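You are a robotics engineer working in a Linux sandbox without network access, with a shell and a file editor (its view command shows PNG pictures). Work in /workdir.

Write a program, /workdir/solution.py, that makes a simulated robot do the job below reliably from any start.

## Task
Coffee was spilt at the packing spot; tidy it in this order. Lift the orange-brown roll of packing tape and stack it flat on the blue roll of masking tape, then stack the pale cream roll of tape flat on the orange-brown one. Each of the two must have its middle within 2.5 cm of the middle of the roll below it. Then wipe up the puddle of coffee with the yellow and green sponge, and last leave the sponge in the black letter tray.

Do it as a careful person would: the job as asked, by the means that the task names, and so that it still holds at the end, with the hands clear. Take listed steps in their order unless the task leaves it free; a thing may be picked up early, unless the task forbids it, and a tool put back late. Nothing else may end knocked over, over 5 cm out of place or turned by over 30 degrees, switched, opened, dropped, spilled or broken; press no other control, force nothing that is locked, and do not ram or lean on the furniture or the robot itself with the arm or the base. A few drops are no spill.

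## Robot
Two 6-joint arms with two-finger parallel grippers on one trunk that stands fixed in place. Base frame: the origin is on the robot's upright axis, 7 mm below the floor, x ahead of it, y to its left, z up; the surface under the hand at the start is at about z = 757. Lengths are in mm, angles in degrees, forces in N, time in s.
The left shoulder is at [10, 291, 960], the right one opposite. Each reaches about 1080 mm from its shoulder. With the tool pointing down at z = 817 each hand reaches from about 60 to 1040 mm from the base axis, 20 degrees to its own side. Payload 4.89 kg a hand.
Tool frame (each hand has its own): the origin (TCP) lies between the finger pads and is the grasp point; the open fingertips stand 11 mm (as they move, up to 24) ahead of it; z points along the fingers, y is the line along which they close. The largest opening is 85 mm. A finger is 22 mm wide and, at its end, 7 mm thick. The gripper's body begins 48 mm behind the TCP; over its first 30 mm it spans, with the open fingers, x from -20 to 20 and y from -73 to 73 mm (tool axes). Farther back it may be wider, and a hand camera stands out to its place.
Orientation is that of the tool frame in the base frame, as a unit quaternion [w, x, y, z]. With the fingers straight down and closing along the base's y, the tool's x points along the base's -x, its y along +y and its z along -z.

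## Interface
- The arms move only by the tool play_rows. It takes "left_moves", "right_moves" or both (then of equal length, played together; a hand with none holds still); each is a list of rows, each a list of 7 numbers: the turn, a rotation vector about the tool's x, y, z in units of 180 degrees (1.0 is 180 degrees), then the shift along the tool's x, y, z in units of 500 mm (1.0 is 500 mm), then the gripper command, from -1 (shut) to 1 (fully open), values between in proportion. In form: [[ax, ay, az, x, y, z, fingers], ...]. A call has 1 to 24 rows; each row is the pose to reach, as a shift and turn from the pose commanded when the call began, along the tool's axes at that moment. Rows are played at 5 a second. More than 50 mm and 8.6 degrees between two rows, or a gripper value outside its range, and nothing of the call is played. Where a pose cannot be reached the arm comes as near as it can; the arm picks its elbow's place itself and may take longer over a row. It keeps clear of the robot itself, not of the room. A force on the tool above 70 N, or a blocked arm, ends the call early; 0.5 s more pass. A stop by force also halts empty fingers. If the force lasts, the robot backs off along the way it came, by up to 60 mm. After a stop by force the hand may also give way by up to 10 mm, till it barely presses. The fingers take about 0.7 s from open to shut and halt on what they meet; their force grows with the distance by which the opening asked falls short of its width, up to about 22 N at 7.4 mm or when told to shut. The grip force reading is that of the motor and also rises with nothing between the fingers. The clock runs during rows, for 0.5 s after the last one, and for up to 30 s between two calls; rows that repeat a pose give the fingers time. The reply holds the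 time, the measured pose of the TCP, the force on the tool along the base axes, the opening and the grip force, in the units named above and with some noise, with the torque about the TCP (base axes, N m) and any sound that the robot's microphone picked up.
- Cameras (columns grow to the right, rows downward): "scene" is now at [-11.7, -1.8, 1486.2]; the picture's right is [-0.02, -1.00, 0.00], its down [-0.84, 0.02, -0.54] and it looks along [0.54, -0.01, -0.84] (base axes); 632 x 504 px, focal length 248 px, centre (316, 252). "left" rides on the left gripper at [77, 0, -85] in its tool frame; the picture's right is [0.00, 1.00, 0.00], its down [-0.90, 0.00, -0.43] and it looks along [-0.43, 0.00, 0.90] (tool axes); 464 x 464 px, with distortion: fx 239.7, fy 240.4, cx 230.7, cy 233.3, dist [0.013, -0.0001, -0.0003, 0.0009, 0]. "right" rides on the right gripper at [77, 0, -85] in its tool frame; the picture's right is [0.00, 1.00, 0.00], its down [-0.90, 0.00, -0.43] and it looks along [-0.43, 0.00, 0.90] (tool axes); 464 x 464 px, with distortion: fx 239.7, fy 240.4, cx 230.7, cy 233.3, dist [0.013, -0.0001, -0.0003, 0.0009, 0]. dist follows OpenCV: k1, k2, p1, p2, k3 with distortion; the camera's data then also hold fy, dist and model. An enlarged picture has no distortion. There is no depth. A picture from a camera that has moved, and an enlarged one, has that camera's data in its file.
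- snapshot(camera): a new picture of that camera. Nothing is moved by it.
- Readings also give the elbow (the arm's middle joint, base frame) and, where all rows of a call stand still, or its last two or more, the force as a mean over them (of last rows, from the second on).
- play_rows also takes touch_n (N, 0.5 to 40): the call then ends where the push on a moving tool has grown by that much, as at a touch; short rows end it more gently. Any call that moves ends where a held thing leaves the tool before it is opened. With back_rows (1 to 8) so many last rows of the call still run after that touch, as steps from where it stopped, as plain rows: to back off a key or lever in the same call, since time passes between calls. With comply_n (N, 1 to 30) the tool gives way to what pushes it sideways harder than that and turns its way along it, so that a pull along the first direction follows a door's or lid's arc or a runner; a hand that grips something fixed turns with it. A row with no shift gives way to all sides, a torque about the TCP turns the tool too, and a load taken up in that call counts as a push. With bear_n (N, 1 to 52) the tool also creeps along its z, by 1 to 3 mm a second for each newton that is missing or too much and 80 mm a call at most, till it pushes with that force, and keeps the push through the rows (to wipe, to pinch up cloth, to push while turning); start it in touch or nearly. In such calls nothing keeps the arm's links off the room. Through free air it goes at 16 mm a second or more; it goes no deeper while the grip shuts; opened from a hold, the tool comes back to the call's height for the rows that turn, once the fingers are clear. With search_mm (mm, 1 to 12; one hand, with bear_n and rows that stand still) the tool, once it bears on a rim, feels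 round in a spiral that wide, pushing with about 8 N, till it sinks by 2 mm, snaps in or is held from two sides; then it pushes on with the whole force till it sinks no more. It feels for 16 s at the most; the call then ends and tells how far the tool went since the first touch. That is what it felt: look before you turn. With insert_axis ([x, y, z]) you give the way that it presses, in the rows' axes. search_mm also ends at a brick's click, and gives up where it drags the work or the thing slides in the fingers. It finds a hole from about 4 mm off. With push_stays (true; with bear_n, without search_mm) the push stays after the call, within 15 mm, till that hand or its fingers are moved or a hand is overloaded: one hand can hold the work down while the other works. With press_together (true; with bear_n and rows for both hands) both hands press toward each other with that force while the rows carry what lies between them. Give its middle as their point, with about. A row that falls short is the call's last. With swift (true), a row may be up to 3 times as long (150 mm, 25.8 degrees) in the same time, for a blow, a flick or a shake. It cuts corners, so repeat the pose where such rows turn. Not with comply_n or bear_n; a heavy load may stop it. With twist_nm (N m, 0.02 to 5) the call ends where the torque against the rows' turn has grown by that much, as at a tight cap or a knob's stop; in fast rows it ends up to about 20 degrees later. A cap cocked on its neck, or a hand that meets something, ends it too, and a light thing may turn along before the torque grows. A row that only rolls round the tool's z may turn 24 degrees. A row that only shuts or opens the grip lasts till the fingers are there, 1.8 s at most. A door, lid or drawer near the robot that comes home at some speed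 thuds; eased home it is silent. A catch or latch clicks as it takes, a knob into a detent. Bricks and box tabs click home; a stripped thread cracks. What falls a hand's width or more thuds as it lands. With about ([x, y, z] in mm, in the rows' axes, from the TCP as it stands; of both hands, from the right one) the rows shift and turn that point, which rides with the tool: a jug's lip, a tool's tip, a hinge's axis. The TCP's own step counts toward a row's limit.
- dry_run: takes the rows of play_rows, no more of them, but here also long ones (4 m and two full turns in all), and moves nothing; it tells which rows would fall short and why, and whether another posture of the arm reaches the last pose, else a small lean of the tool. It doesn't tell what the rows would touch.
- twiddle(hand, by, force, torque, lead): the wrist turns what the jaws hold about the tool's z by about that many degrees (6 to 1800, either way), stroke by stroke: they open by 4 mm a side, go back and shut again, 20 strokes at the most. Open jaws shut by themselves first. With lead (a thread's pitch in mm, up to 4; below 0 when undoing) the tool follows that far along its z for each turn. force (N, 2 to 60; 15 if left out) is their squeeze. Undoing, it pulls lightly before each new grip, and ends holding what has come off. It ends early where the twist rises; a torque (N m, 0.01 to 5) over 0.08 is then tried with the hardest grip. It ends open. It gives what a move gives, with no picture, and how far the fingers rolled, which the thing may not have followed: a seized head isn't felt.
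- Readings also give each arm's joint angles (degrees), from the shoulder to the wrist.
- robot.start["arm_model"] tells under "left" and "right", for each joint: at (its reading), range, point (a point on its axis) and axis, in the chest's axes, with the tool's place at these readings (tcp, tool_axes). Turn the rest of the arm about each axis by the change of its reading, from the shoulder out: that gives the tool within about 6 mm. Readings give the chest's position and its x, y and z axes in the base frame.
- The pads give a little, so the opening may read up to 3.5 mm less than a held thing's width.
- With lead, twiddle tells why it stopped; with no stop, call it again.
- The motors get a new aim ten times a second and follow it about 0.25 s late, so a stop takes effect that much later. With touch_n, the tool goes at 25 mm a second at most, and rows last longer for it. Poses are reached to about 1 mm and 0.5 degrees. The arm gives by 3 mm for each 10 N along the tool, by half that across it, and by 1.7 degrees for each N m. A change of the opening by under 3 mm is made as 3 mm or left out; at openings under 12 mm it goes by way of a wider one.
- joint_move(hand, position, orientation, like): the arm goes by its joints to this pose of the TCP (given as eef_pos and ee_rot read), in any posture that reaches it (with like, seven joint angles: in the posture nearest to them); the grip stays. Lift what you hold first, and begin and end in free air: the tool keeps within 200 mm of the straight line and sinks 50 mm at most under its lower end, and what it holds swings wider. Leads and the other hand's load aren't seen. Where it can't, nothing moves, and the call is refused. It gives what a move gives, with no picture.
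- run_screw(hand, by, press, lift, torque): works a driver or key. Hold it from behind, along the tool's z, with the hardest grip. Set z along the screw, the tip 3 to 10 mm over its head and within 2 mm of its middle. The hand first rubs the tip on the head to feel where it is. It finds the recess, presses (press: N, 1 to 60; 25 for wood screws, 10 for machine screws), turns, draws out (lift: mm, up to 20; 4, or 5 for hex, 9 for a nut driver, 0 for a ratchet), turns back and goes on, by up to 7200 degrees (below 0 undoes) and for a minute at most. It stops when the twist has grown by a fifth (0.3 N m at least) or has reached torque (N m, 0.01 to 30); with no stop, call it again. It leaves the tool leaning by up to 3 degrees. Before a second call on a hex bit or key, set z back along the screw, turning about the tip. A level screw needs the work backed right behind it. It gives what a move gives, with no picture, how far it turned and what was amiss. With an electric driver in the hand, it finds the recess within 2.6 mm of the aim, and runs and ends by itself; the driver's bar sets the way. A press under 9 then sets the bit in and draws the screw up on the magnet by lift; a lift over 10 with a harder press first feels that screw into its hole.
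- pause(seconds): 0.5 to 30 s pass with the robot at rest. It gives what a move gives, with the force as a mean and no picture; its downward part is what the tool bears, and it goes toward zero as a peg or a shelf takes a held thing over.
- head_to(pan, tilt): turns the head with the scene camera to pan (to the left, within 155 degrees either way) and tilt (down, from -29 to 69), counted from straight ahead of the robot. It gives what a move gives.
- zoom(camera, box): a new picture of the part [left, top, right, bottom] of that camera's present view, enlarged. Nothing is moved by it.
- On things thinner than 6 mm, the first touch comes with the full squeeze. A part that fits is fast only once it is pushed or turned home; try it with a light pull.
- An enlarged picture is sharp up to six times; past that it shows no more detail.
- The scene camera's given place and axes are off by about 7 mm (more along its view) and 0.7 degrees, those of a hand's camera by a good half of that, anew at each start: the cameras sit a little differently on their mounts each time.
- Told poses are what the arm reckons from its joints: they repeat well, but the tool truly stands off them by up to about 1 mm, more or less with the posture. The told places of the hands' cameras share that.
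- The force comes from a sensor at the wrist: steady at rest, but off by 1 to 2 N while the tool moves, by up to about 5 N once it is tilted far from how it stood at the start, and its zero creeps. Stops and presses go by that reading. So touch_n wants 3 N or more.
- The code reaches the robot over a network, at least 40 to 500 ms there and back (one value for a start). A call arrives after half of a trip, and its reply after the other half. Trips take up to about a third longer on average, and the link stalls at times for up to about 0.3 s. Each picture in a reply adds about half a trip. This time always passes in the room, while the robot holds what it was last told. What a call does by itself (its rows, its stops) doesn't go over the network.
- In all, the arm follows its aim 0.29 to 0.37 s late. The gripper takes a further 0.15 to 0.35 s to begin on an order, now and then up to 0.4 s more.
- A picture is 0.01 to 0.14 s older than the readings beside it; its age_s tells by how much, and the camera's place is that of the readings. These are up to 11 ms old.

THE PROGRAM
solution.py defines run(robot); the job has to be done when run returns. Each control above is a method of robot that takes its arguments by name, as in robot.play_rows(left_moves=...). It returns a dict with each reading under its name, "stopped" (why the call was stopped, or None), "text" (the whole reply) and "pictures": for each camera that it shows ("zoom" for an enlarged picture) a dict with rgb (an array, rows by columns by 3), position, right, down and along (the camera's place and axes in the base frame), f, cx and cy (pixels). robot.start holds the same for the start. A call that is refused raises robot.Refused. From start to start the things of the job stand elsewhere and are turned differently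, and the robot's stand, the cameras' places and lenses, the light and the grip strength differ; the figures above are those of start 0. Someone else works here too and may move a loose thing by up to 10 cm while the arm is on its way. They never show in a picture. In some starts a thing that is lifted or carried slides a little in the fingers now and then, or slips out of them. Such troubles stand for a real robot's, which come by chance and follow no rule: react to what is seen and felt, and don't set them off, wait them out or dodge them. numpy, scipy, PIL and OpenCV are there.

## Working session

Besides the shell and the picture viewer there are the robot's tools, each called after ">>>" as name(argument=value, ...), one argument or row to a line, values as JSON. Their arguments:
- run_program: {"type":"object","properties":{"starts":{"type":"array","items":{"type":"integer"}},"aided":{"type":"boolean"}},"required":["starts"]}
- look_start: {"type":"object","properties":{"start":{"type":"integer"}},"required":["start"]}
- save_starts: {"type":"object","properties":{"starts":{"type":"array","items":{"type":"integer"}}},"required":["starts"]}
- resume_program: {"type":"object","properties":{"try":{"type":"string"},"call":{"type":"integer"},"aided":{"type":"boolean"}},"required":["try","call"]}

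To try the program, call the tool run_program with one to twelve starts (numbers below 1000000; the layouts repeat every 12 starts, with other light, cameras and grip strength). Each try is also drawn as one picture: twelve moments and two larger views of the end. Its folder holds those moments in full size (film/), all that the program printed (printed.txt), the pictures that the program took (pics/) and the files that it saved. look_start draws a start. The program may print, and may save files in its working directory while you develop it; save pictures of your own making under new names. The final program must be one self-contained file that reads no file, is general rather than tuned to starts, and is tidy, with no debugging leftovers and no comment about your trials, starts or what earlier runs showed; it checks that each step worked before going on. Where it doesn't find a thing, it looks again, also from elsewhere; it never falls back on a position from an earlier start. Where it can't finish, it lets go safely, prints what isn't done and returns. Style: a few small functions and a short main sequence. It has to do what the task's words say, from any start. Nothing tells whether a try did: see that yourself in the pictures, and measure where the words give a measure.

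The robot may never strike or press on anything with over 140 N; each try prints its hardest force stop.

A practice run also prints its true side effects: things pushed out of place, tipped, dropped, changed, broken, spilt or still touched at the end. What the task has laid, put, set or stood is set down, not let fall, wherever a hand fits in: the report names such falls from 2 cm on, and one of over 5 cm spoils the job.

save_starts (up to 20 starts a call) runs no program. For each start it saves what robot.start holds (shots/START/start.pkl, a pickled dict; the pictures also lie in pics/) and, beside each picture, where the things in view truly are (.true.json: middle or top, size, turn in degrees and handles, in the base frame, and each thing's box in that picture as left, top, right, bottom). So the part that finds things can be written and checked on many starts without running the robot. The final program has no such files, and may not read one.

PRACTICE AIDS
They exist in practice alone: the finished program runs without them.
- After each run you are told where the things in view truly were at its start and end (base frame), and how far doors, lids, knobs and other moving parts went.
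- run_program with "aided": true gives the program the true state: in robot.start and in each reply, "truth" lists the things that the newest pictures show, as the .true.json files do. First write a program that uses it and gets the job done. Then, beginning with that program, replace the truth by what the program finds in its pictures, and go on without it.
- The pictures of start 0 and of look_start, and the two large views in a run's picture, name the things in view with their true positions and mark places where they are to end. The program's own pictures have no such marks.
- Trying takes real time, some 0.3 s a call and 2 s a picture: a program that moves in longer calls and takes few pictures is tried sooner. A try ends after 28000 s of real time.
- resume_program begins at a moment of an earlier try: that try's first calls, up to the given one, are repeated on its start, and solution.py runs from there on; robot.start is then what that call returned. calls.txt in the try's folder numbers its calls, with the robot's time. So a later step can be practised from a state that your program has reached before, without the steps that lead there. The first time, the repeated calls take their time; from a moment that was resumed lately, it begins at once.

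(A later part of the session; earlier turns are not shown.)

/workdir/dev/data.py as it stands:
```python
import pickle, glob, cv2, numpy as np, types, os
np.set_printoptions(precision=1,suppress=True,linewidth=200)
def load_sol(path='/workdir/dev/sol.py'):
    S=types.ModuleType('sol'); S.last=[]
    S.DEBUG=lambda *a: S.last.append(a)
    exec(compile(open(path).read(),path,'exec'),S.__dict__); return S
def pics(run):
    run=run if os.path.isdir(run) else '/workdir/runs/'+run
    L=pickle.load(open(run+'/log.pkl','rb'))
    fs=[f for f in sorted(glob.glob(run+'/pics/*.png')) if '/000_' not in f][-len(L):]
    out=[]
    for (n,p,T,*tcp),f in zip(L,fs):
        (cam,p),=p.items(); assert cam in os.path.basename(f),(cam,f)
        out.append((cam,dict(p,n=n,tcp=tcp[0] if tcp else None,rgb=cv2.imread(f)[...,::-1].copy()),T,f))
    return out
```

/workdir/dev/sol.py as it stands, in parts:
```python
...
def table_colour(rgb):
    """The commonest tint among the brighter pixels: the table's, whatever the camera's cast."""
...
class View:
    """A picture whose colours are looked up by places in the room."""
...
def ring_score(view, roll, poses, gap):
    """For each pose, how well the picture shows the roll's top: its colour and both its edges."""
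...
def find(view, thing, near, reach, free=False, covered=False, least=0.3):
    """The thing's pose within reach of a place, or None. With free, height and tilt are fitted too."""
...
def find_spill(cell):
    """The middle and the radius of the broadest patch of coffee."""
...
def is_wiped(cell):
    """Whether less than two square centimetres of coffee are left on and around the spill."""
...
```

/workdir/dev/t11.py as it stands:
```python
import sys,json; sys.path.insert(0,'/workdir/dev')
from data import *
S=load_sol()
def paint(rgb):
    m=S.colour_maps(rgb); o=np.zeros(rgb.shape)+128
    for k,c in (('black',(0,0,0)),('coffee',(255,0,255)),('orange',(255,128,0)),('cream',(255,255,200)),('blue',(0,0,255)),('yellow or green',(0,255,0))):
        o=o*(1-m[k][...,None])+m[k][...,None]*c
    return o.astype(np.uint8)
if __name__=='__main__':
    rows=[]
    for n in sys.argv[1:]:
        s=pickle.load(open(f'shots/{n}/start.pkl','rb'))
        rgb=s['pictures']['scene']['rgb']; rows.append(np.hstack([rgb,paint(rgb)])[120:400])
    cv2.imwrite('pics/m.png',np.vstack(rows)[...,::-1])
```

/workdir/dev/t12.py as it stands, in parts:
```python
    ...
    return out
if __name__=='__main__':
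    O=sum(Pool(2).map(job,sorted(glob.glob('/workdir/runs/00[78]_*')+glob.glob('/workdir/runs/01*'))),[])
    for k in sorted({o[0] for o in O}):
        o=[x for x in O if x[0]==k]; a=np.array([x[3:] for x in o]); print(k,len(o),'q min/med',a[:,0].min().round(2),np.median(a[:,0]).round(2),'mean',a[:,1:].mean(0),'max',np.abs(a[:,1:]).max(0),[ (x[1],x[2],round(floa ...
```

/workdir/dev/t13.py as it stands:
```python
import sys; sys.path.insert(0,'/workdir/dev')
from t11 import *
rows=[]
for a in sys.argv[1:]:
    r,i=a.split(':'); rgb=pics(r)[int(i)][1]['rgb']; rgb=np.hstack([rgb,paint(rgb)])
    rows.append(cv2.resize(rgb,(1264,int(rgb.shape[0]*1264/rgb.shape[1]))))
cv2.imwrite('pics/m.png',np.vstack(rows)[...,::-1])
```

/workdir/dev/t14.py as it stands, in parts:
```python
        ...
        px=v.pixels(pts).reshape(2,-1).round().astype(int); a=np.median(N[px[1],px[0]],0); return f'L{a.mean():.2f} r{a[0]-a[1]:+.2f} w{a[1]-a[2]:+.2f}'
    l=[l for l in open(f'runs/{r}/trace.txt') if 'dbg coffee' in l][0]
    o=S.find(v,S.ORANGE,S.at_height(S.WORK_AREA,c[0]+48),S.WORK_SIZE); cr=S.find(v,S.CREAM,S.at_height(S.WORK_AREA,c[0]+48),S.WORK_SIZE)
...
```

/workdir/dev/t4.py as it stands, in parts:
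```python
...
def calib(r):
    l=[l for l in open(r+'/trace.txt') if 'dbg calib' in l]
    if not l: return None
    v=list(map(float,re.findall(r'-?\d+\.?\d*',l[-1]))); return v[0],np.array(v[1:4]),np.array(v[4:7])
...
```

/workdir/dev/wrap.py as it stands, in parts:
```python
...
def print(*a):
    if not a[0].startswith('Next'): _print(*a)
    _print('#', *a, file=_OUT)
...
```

View /workdir/pics/m.png

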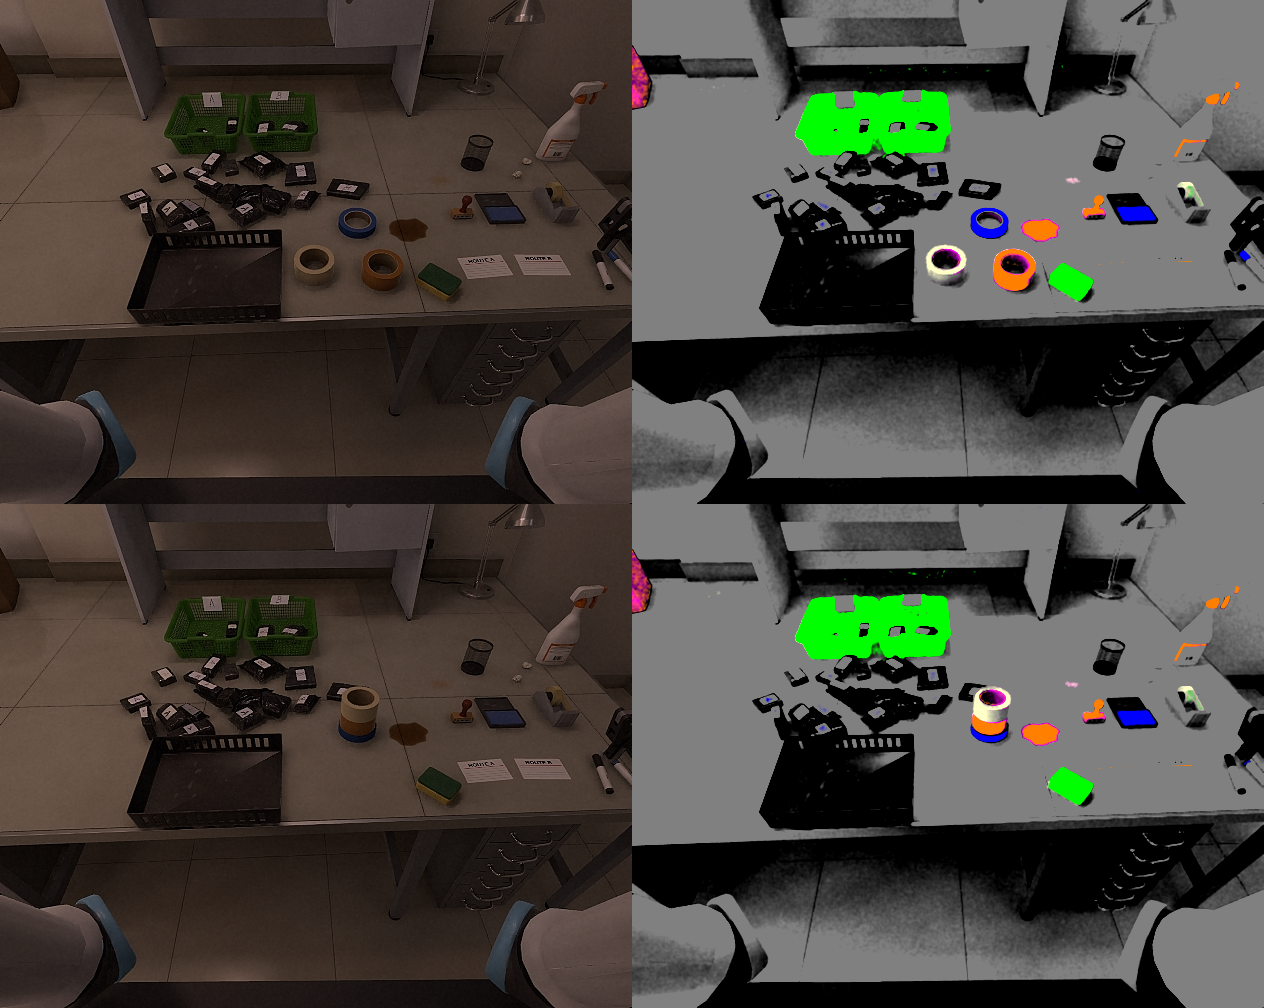

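```bash
cd /workdir; cat > dev/t15.py <<'EOF'
import sys,re,time; sys.path.insert(0,'/workdir/dev')
from data import *; from multiprocessing import Pool; from t4 import calib
from scipy.spatial.distance import cdist
S=load_sol()
def cast(rgb,rng):
    x=rgb/255.; lin=np.where(x<0.04045,x/12.92,((x+0.055)/1.055)**2.4)
    lin=lin*np.exp(rng.uniform(-.4,.4,3))*np.exp(rng.uniform(-.9,.7))
    x=np.clip(np.where(lin<0.0031308,lin*12.92,1.055*lin**(1/2.4)-0.055),0,1)**rng.uniform(.85,1.18)
    g=x.mean(2,keepdims=True); x=g+(x-g)*rng.uniform(.85,1.2)
    return np.clip(x*255+rng.normal(0,2,x.shape),0,255).astype(np.uint8)
def job(r):
    c=calib(r); out=[]; rng=np.random.default_rng(int(r.split('start')[1]))
    if not c: return out
    tr=open(r+'/trace.txt').read().split('\n'); P=pics(r)[:50]
    ref=[S.table_colour(cv2.GaussianBlur(p['rgb'].astype(np.float32),(0,0),0.8)+14) for cam,p,T,f in P if cam=='right'][0]
    for i,(cam,p,T,f) in enumerate(P):
        if cam!='right': continue
        k=[j for j,l in enumerate(tr) if f' pic {i} ' in l][0]; m=re.match(r'\s+find (\w+) ring \[(.*?)\] q=([\d.]+)',tr[k+1])
        if not m or float(m[3])<0.45: continue
        th={'orange':S.ORANGE,'cream':S.CREAM,'blue':S.BLUE}[m[1]]; old=np.array(m[2].split(),float)[:3]
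        rot=S.Rotation.from_quat(np.roll(p['tcp'][1],-1)); w=p['tcp'][2]
        kind='side' if 8<w<25 else 'last' if p['tcp'][0][2]<old[2]+50 else 'above'
        tc=S.table_colour(cv2.GaussianBlur(p['rgb'].astype(np.float32),(0,0),0.8)+14); d=np.log(tc/ref)
        if CAST: p['rgb']=cast(p['rgb'],rng)
        v=S.View(p,rot.apply(c[1]) if i>7 else 0)
        q=S.find(v,th,old,20,kind!='side',False,-1); s=0 if q is None else S.ring_score(v,th,q[None],2)[0]
        out.append((kind+' '+th.colour,r[-11:],i,s,*((q[:2]-old[:2]) if s else (0,0)),100*d.mean(),*100*np.diff(d)))
    return out
CAST=len(sys.argv)>1
if __name__=='__main__':
    O=sum(Pool(2).map(job,sorted(glob.glob('/workdir/runs/00[78]_*')+glob.glob('/workdir/runs/01*'))),[])
    for k in sorted({o[0] for o in O}):
        o=[x for x in O if x[0]==k]; a=np.array([x[3:] for x in o]); print(k,len(o),'q min/med',a[:,0].min().round(2),np.median(a[:,0]).round(2),'mean',a[:,1:].mean(0),'max',np.abs(a[:,1:]).max(0),[ (x[1],x[2],round(float(x[3]),2)) for x in sorted(o,key=lambda x:x[3])[:4]])
EOF
time python dev/t15.py; time python dev/t15.py cast
```

```text
above cream 30 q min/med 0.82 0.92 mean [-0.  -0.   1.8 -0.1 -0.5] max [ 1.1  1.3 15.2  1.2  1.2] [('010_start36', 23, 0.82), ('010_start40', 33, 0.84), ('010_start40', 46, 0.85), ('010_start44', 21, 0.86)]
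above orange 96 q min/med 0.48 1.07 mean [-0.2 -0.   1.3 -0.1 -0.1] max [ 6.  11.  23.6  1.2  1. ] [('010_start42', 14, 0.48), ('010_start31', 14, 0.6), ('008_start25', 6, 0.94), ('008_start25', 2, 0.95)]
last cream 28 q min/med 0.51 0.77 mean [-0.  -0.  -5.1 -0.8 -0.3] max [ 0.3  0.3 27.8  2.3  1.8] [('008_start33', 17, 0.51), ('008_start24', 21, 0.69), ('008_start25', 21, 0.69), ('010_start35', 21, 0.7)]
last orange 29 q min/med 0.84 0.94 mean [-0.  -0.  -3.4 -0.6 -0.4] max [ 0.2  0.3 15.2  2.4  1.6] [('010_start45', 16, 0.84), ('008_start23', 9, 0.85), ('010_start41', 16, 0.87), ('008_start26', 9, 0.91)]
side blue 27 q min/med 0.85 1.05 mean [-0.  -0.1  7.4  0.2  0.2] max [ 0.5  1.4 19.2  1.6  1.5] [('010_start34', 15, 0.85), ('010_start40', 16, 0.86), ('008_start24', 15, 0.86), ('008_start29', 11, 0.9)]
side orange 26 q min/med 0.79 0.87 mean [-0.  -0.   7.   0.1 -0.2] max [ 0.5  0.5 19.2  1.4  1.1] [('008_start29', 19, 0.79), ('010_start36', 26, 0.81), ('008_start32', 19, 0.81), ('010_start35', 23, 0.83)]
above cream 30 q min/med 0.83 0.92 mean [-0.1  0.4  1.8 -0.1 -0.5] max [ 2.7  2.3 15.2  1.2  1.2] [('008_start26', 16, 0.83), ('010_start40', 33, 0.85), ('010_start36', 23, 0.86), ('010_start41', 28, 0.86)]
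above orange 96 q min/med 0.5 1.07 mean [-0.3 -0.   1.3 -0.1 -0.1] max [ 5.7 10.  23.6  1.2  1. ] [('010_start42', 14, 0.5), ('010_start31', 14, 0.6), ('008_start25', 2, 0.88), ('010_start35', 12, 0.91)]
last cream 28 q min/med 0.5 0.78 mean [ 0.2 -0.2 -5.1 -0.8 -0.3] max [ 4.5  3.4 27.8  2.3  1.8] [('008_start33', 17, 0.5), ('008_start25', 21, 0.69), ('008_start22', 17, 0.71), ('010_start35', 21, 0.71)]
last orange 29 q min/med 0.8 0.94 mean [ 0.  -0.1 -3.4 -0.6 -0.4] max [ 1.   0.9 15.2  2.4  1.6] [('010_start41', 16, 0.8), ('008_start26', 9, 0.86), ('008_start23', 9, 0.86), ('010_start45', 16, 0.87)]
side blue 27 q min/med 0.84 1.05 mean [-0.  -0.1  7.4  0.2  0.2] max [ 0.8  1.4 19.2  1.6  1.5] [('008_start24', 15, 0.84), ('010_start34', 15, 0.87), ('010_start40', 16, 0.9), ('008_start29', 11, 0.9)]
side orange 26 q min/med 0.63 0.82 mean [-0.1 -0.2  7.   0.1 -0.2] max [ 1.9  1.4 19.2  1.4  1.1] [('010_start40', 29, 0.63), ('010_start31', 26, 0.7), ('008_start24', 23, 0.75), ('010_start34', 23, 0.76)]
real	0m23.212s
user	0m39.194s
sys	0m0.658s

real	0m24.154s
user	0m40.508s
sys	0m0.747s
```

```bash
cd /workdir; grep -A6 " pic 14 " runs/010_start42/trace.txt | cut -c1-200; grep -A6 " pic 14 " runs/010_start31/trace.txt | cut -c1-200;  grep -A1 " pic 17 " runs/008_start33/trace.txt | cut -c1-200; python dev/t13.py 010_start42:14 008_start33:17
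```

```text
42 snapshot right pic 14 [('roll', 850, -6, 794, 22), ('mask', 854, -73, 765, 0), ('roll', 589, 18, 777, 0), ('spon', 580, -301, 769, None)]
   find orange ring [848.9   1.4 810.6 -28.7  -1.   15.6] q=0.50/0.45 f=240 r=140 err [-1.1  7.4 -7.4]
43 play_rows {'right_moves': 6} 92.0 [848.5, -69.0, 928.1] w 43.2 g 0.0 F [0.8, -0.2, 0.1] []
44 snapshot right pic 15 [('roll', 850, -6, 794, 22), ('mask', 854, -73, 765, 0), ('roll', 589, 18, 777, 0), ('spon', 580, -301, 769, None)]
   find orange ring [849.    2.4 817.3 -20.9  -1.3   7.6] q=1.18/0.45 f=240 r=140 err [-1.   8.4 -0.7]
45 play_rows {'right_moves': 11} 95.6 [809.3, -5.2, 857.8] w 46.1 g 0.1 F [0.1, 1.2, -0.5] []
46 snapshot right pic 16 [('roll', 850, -6, 794, 22), ('mask', 854, -73, 765, 0), ('roll', 589, 18, 777, 0), ('spon', 580, -301, 769, None)]
42 snapshot right pic 14 [('roll', 761, 86, 800, 21), ('mask', 767, 17, 772, 0), ('roll', 591, 76, 783, 0), ('spon', 656, -189, 775, None)]
   find orange ring [760.7  93.9 822.  -25.1  -0.1   3.5] q=0.60/0.45 f=240 r=140 err [-0.3  7.9 -2. ]
43 play_rows {'right_moves': 6} 94.2 [761.4, 24.4, 934.0] w 42.9 g 0.0 F [-0.1, -0.2, 0.3] []
44 snapshot right pic 15 [('roll', 761, 86, 800, 21), ('mask', 767, 17, 772, 0), ('roll', 591, 76, 783, 0), ('spon', 656, -189, 775, None)]
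   find orange ring [760.6  94.2 823.1 -20.3  -0.1  -0.3] q=1.16/0.45 f=240 r=140 err [-0.4  8.2 -0.9]
45 play_rows {'right_moves': 11} 97.9 [721.5, 85.9, 864.9] w 46.0 g 0.0 F [0.0, -0.7, 0.3] []
46 snapshot right pic 16 [('roll', 761, 86, 800, 21), ('mask', 767, 17, 772, 0), ('roll', 591, 76, 783, 0), ('spon', 656, -189, 775, None)]
45 snapshot right pic 17 [('roll', 753, 76, 802, 0), ('mask', 754, 76, 765, 0), ('roll', 554, 19, 777, 0), ('spon', 671, -223, 769, None)]
   find cream ring [559.3  21.8 796.4 -11.3   0.6  -7.7] q=0.52/0.3 f=240 r=20 err [ 5.3  2.8 -4.6]
```

View /workdir/pics/m.png

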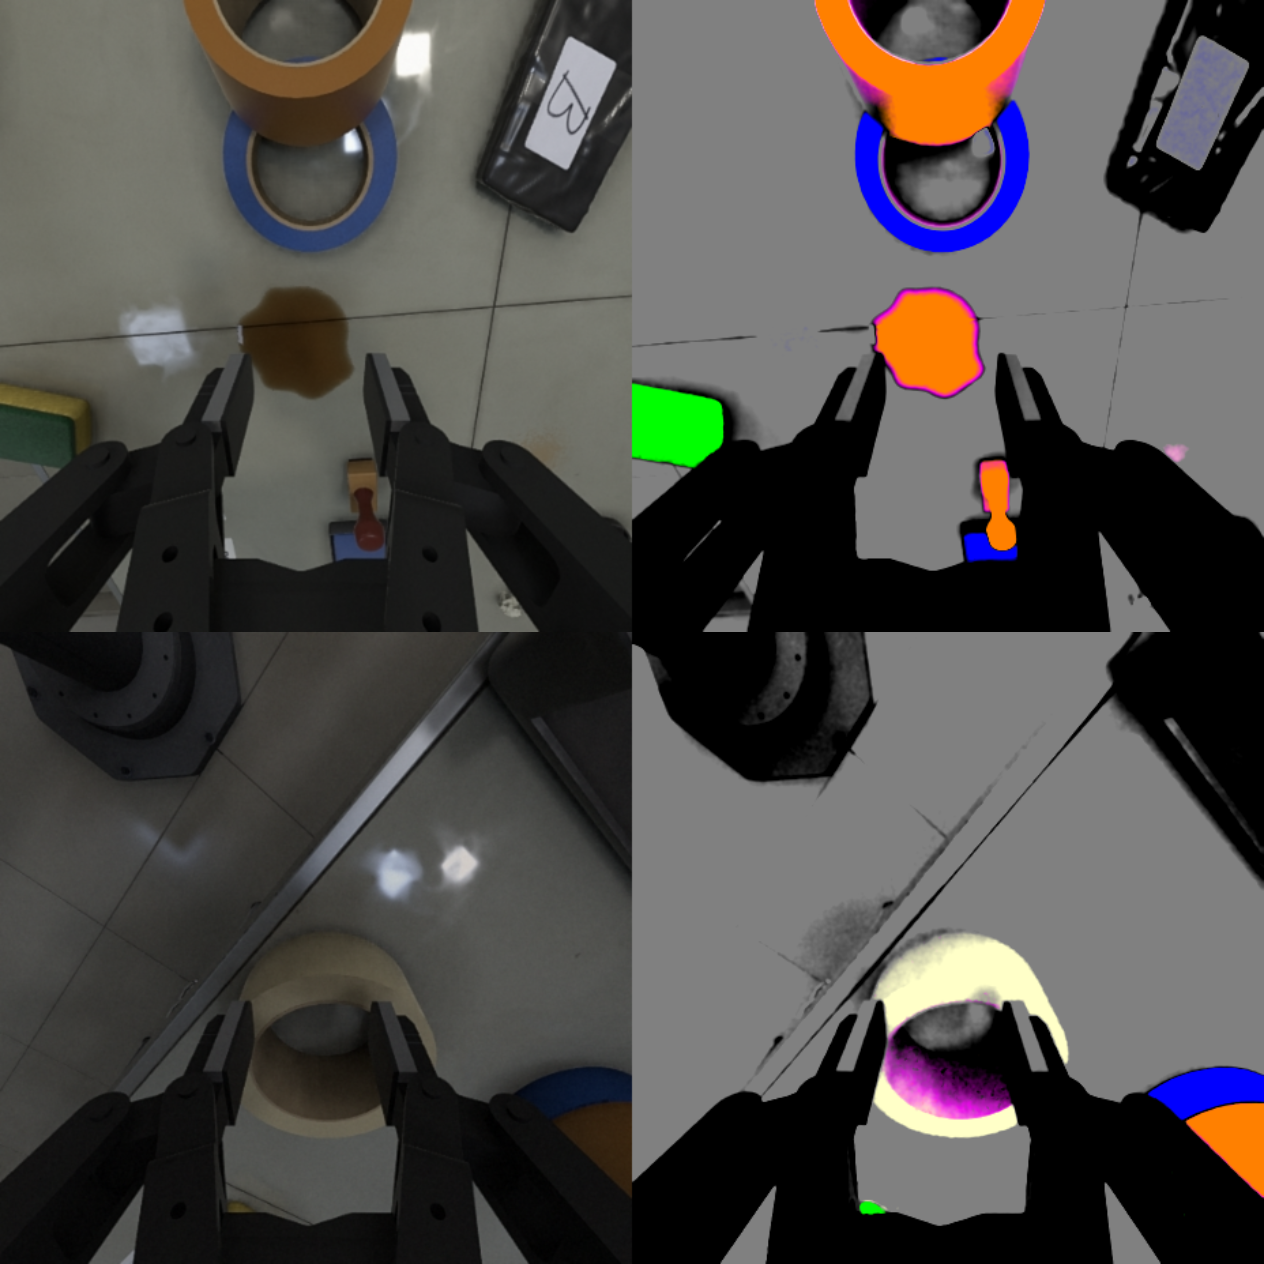

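```bash
cd /workdir; grep -B12 -A14 " pic 17 " runs/008_start33/trace.txt | cut -c1-220; python - <<'EOF'
import sys; sys.path.insert(0,'/workdir/dev')
from data import *
P=pics('008_start33')
for i in range(14,20): print(i,P[i][0],P[i][1]['n'],P[i][1]['tcp'],P[i][3])
EOF
```

```text
   find blue foot [753.7  75.3 777.4   0.    0.    1.8] q=0.83/0.2 f=1103 r=130 err [-0.3 -0.7 -0.1]
   find orange foot [754.2  76.8 825.4   0.    0.   13.3] q=0.85/0.2 f=1103 r=130 err [ 1.2  0.8 -0.6]
40 zoom scene pic 14 [('roll', 753, 76, 802, 0), ('mask', 754, 76, 765, 0), ('roll', 552, 73, 777, 0), ('spon', 671, -223, 769, None)]
   find orange foot [753.7  76.5 825.4   0.    0.   -0.8] q=0.83/0.2 f=1064 r=130 err [ 0.7  0.5 -0.6]
   find cream ring None
# Next: stack the cream roll on the orange-brown one
41 zoom scene pic 15 [('roll', 753, 76, 802, 0), ('mask', 754, 76, 765, 0), ('roll', 552, 73, 777, 0), ('spon', 671, -223, 769, None)]
   find cream ring [551.2  74.6 800.4   0.    0.    0. ] q=0.94/0.3 f=371 r=(280, 600) err [-0.8  1.6 -0.6]
42 play_rows {'right_moves': 20} 87.3 [550.5, 5.0, 929.1] w 45.6 g 0.1 F [0.2, -1.0, 0.1] []
43 snapshot right pic 16 [('roll', 753, 76, 802, 0), ('mask', 754, 76, 765, 0), ('roll', 552, 73, 777, 0), ('spon', 671, -223, 769, None)]
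   find cream ring [550.8  72.3 802.5  -0.9  -3.5 -12. ] q=0.94/0.45 f=240 r=140 err [-1.2 -0.7  1.5]
44 play_rows {'right_moves': 12} 90.8 [519.5, 41.1, 838.3] w 45.6 g 0.0 F [0.6, -0.4, 0.6] []
45 snapshot right pic 17 [('roll', 753, 76, 802, 0), ('mask', 754, 76, 765, 0), ('roll', 554, 19, 777, 0), ('spon', 671, -223, 769, None)]
   find cream ring [559.3  21.8 796.4 -11.3   0.6  -7.7] q=0.52/0.3 f=240 r=20 err [ 5.3  2.8 -4.6]
# Setback: the cream roll is no longer where it was
46 play_rows {'right_moves': 2} 93.0 [519.5, 41.1, 838.5] w 73.7 g 0.0 F [0.3, -0.4, 0.8] []
47 play_rows {'right_moves': 4} 94.7 [519.7, 41.1, 893.5] w 73.7 g 0.0 F [0.5, -0.3, 0.0] []
48 play_rows {'right_moves': 2} 95.9 [519.9, 41.5, 927.5] w 73.7 g 0.1 F [-0.1, -0.6, 0.3] []
49 play_rows {'right_moves': 21} 100.9 [449.0, -540.4, 1048.6] w 73.7 g 0.0 F [0.6, -0.4, 0.5] []
50 zoom scene pic 18 [('roll', 753, 76, 802, 0), ('mask', 754, 76, 765, 0), ('roll', 554, 19, 777, 0), ('spon', 671, -223, 769, None)]
   find blue foot [754.   75.3 777.4   0.    0.    3.9] q=0.83/0.2 f=1103 r=130 err [-0.  -0.7 -0.1]
   find orange foot [753.9  76.5 825.4   0.    0.   -5.5] q=0.84/0.2 f=1103 r=130 err [ 0.9  0.5 -0.6]
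51 zoom scene pic 19 [('roll', 753, 76, 802, 0), ('mask', 754, 76, 765, 0), ('roll', 554, 19, 777, 0), ('spon', 671, -223, 769, None)]
   find orange foot [753.7  76.1 825.4   0.    0.    2.2] q=0.82/0.2 f=1064 r=130 err [ 0.7  0.1 -0.6]
   find cream ring None
# Next: stack the cream roll on the orange-brown one
52 zoom scene pic 20 [('roll', 753, 76, 802, 0), ('mask', 754, 76, 765, 0), ('roll', 554, 19, 777, 0), ('spon', 671, -223, 769, None)]
14 zoom 40 ([447.8, -539.3, 1050.7], [0.001, 0.002, 1.0, -0.002], 45.6) /workdir/runs/008_start33/pics/052_zoom.png
15 zoom 41 ([447.8, -539.3, 1050.7], [0.001, 0.002, 1.0, -0.002], 45.6) /workdir/runs/008_start33/pics/053_zoom.png
16 right 43 ([550.5, 5.0, 929.1], [-0.001, 0.706, 0.708, 0.0], 45.6) /workdir/runs/008_start33/pics/056_right.png
17 right 45 ([519.5, 41.1, 838.3], [0.0, 0.383, 0.924, -0.001], 45.6) /workdir/runs/008_start33/pics/058_right.png
18 zoom 50 ([449.0, -540.4, 1048.6], [0.0, 0.003, 1.0, 0.001], 73.7) /workdir/runs/008_start33/pics/065_zoom.png
19 zoom 51 ([449.0, -540.4, 1048.6], [0.0, 0.003, 1.0, 0.001], 73.7) /workdir/runs/008_start33/pics/066_zoom.png
```

```bash
cd /workdir; cat > dev/t16.py <<'EOF'
import sys,re,time; sys.path.insert(0,'/workdir/dev')
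from data import *; from multiprocessing import Pool; from t4 import calib; from t15 import cast
S=load_sol()
def job(r):
    c=calib(r); rng=np.random.default_rng(int(r.split('start')[1]))
    if not c: return r
    tr=open(r+'/trace.txt').read().split('\n'); P=pics(r); s=r[-11:]
    cell=types.SimpleNamespace(table=c[0],spill=None)
    for i,(cam,p,T,f) in enumerate(P):
        if cam!='zoom': continue
        k=[j for j,l in enumerate(tr) if f' pic {i} ' in l][0]
        B=[t for t in T if t['name']=='masking tape']; top=[t for t in T if t['name'].startswith('roll') and abs(t['foot_top_z'][1]-c[0]-121)<4]
        if not(B and top): continue
        if len(sys.argv)>1: p['rgb']=cast(p['rgb'],rng)
        cell.stack=np.array(B[0]['centre'],float)
        if cell.spill is None and p['f']<400:
            cell.overviews=lambda _:[S.View(p,c[2])]; cell.spill=S.find_spill(cell); s+=f' spill {cell.spill and (cell.spill[0][:2],round(cell.spill[1]))}'
        if cell.spill and 'dbg coffee' in tr[k+1] and p['f']>400:
            cell.scene_view=lambda *a:S.View(p,c[2]); S.is_wiped(cell); s+=f' | {len(cell.coffee)} (was {int(tr[k+1].split()[2])//4})'
    return s
if __name__=='__main__':
    print('\n'.join(Pool(2).map(job,sorted(glob.glob('/workdir/runs/008_*')+glob.glob('/workdir/runs/01*')))))
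EOF
python dev/t16.py; python dev/t16.py cast; grep -h "^1 head_to" runs/010_start{38,40,41,42,44,45}/trace.txt | cut -c1-100
```

```text
008_start15 spill (array([ 759.9, -217.7]), 53) | 0 (was 0) | 0 (was 0)
008_start22 spill (array([ 838.2, -224.6]), 53) | 0 (was 0) | 0 (was 0)
008_start23 spill (array([ 745.8, -257.4]), 53) | 0 (was 0) | 0 (was 0)
008_start24 spill (array([ 792.3, -285.3]), 51) | 0 (was 0) | 0 (was 0)
008_start25 spill (array([ 820.6, -208.6]), 51) | 0 (was 0) | 0 (was 0)
008_start26 spill (array([ 742.3, -266.6]), 52) | 0 (was 0) | 0 (was 0)
008_start28 spill (array([ 831.5, -288.2]), 52) | 0 (was 0) | 0 (was 0)
008_start29 spill (array([ 839.7, -223. ]), 52) | 0 (was 0) | 0 (was 0)
008_start30 spill (array([ 841.5, -223.9]), 53) | 0 (was 0) | 0 (was 0)
/workdir/runs/008_start31
008_start32 spill (array([ 749. , -363.3]), 52) | 0 (was 0) | 0 (was 0)
008_start33 spill (array([ 814.9, -172. ]), 52) | 0 (was 0) | 0 (was 0)
010_start31 spill (array([ 791.8, -175.5]), 53) | 0 (was 0) | 0 (was 0)
010_start34 spill (array([ 836.7, -219.3]), 51) | 0 (was 0) | 0 (was 0)
010_start35 spill (array([ 749.8, -255.6]), 52) | 0 (was 0) | 0 (was 0)
010_start36 spill (array([ 792.7, -286.7]), 52) | 0 (was 0) | 0 (was 0)
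010_start37 spill (array([ 820.6, -207.8]), 50) | 0 (was 0) | 0 (was 0)
/workdir/runs/010_start38
010_start39 spill (array([ 758.5, -214.7]), 53) | 0 (was 0) | 0 (was 0)
010_start40 spill (array([ 834.3, -288.6]), 54) | 2204 (was 2411) | 0 (was 11782) | 0 (was 16259) | 0 (was 67) | 0 (was 71) | 0 (was 70)
010_start41 spill (array([ 842.3, -225.9]), 54) | 0 (was 0) | 0 (was 0)
010_start42 spill (array([ 839.6, -224. ]), 52) | 0 (was 0) | 0 (was 0)
010_start44 spill (array([ 752.8, -368.1]), 53) | 0 (was 0) | 0 (was 0)
010_start45 spill (array([ 817.9, -168. ]), 51) | 0 (was 0) | 0 (was 0)
008_start15 spill (array([ 760.3, -217.8]), 54) | 0 (was 0) | 0 (was 0)
008_start22 spill (array([ 838.2, -224.5]), 54) | 0 (was 0) | 0 (was 0)
008_start23 spill (array([ 745.9, -257.2]), 51) | 0 (was 0) | 0 (was 0)
008_start24 spill (array([ 792.6, -285.1]), 51) | 0 (was 0) | 0 (was 0)
008_start25 spill (array([ 820.6, -208.3]), 50) | 0 (was 0) | 0 (was 0)
008_start26 spill (array([ 741.6, -267.4]), 50) | 0 (was 0) | 0 (was 0)
008_start28 spill (array([ 831.9, -287.7]), 54) | 0 (was 0) | 0 (was 0)
008_start29 spill (array([ 840., -223.]), 53) | 0 (was 0) | 0 (was 0)
008_start30 spill (array([ 841.6, -224. ]), 54) | 0 (was 0) | 0 (was 0)
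/workdir/runs/008_start31
008_start32 spill (array([ 749.1, -363.2]), 52) | 0 (was 0) | 0 (was 0)
008_start33 spill (array([ 815.1, -172.1]), 52) | 0 (was 0) | 0 (was 0)
010_start31 spill (array([ 791.8, -175.8]), 52) | 0 (was 0) | 0 (was 0)
010_start34 spill (array([ 836.7, -219. ]), 51) | 0 (was 0) | 0 (was 0)
010_start35 spill (array([ 749.8, -256.1]), 53) | 0 (was 0) | 0 (was 0)
010_start36 spill (array([ 792.5, -287.5]), 50) | 0 (was 0) | 0 (was 0)
010_start37 spill (array([ 819.1, -209.9]), 49) | 0 (was 0) | 0 (was 0)
/workdir/runs/010_start38
010_start39 spill (array([ 758.6, -215. ]), 54) | 0 (was 0) | 0 (was 0)
010_start40 spill (array([ 834.6, -288.3]), 52) | 2226 (was 2411) | 0 (was 11782) | 0 (was 16259) | 0 (was 67) | 0 (was 71) | 0 (was 70)
010_start41 spill (array([ 842.5, -225.9]), 55) | 0 (was 0) | 0 (was 0)
010_start42 spill (array([ 839.8, -223.7]), 53) | 0 (was 0) | 0 (was 0)
010_start44 spill (array([ 752.7, -368.1]), 52) | 0 (was 0) | 0 (was 0)
010_start45 spill (array([ 818.1, -168.3]), 52) | 0 (was 0) | 0 (was 0)
1 head_to {'pan': 0, 'tilt': 48} 1.2 [630.4, -453.1, 1088.5] w 85.2 g 0.0 F [0.0, 0.2, -0.1] []
1 head_to {'pan': 0, 'tilt': 48} 1.3 [502.3, -350.5, 984.9] w 85.1 g 0.2 F [0.1, 0.1, 0.4] []
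1 head_to {'pan': 0, 'tilt': 48} 1.2 [671.9, -339.8, 1042.1] w 85.2 g 0.1 F [-0.2, 0.2, -0.2] []
1 head_to {'pan': 0, 'tilt': 48} 1.3 [590.1, -315.6, 1032.1] w 85.3 g 0.0 F [0.0, 0.0, -0.1] []
1 head_to {'pan': 0, 'tilt': 48} 1.2 [585.2, -466.6, 1053.7] w 85.2 g 0.1 F [-0.1, -0.1, -0.2] []
1 head_to {'pan': 0, 'tilt': 48} 1.5 [664.8, -307.2, 1010.3] w 85.1 g 0.2 F [0.0, -0.2, 0.1] []
```

```bash
cd /workdir; cat > dev/mkf.py <<'EOF'
import sys,pickle
F=dict(a.split('=') for a in sys.argv[1:])
pos=[pickle.load(open(f'shots/{n}/start.pkl','rb'))['right_eef_pos'] if n!='40' else [502.3,-350.5,984.9] for n in F]
s=''.join(open(f'dev/{n}.py').read() for n in('sol','wrap','faults'))
s+=f'\n_POS = {[list(map(float,p)) for p in pos]}\n_FAULTS = {{'+', '.join(f'{i}: {v}' for i,v in enumerate(F.values()) if v)+'}\n'
open('solution.py','w').write(s); print(s[-900:])
EOF
python dev/mkf.py 38= 40= "124=('drop',CREAM,1,0.4,True)" "126=('drop',CREAM,1,0.8,True)" "104=('drop',SPONGE,2,0.5,True)" "121=('drop',SPONGE,2,0.75,True)" "106=('reach',760)" "117=('shift',ORANGE,(20,20))" "101=('drop',CREAM,1,1.0,True)" "131=('drop',SPONGE,1,0.9,True)" "123=('drop',ORANGE,1,1.0,True)" "103=('drop',SPONGE,2,0.95,False)"
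```

```text
kind == 'hidden':
        def holds(cell, *a):
            if ORANGE in cell.left_at and CREAM not in cell.homes: return True
            return is_stacked(cell, *a)
        STEPS[0] = STEPS[0]._replace(holds=holds)
    if kind == 'reach': globals()['REACH'] = args[0]
    _run2(robot)

_POS = [[630.4, -453.1, 1088.5], [502.3, -350.5, 984.9], [495.4, -389.0, 1041.5], [545.5, -277.8, 1014.0], [475.6, -394.6, 993.5], [544.9, -246.7, 1022.6], [685.8, -427.6, 1044.5], [640.7, -297.3, 1070.6], [631.3, -318.1, 1046.8], [674.3, -364.4, 978.3], [669.3, -312.2, 1007.0], [520.4, -207.5, 1070.7]]
_FAULTS = {2: ('drop',CREAM,1,0.4,True), 3: ('drop',CREAM,1,0.8,True), 4: ('drop',SPONGE,2,0.5,True), 5: ('drop',SPONGE,2,0.75,True), 6: ('reach',760), 7: ('shift',ORANGE,(20,20)), 8: ('drop',CREAM,1,1.0,True), 9: ('drop',SPONGE,1,0.9,True), 10: ('drop',ORANGE,1,1.0,True), 11: ('drop',SPONGE,2,0.95,False)}
```

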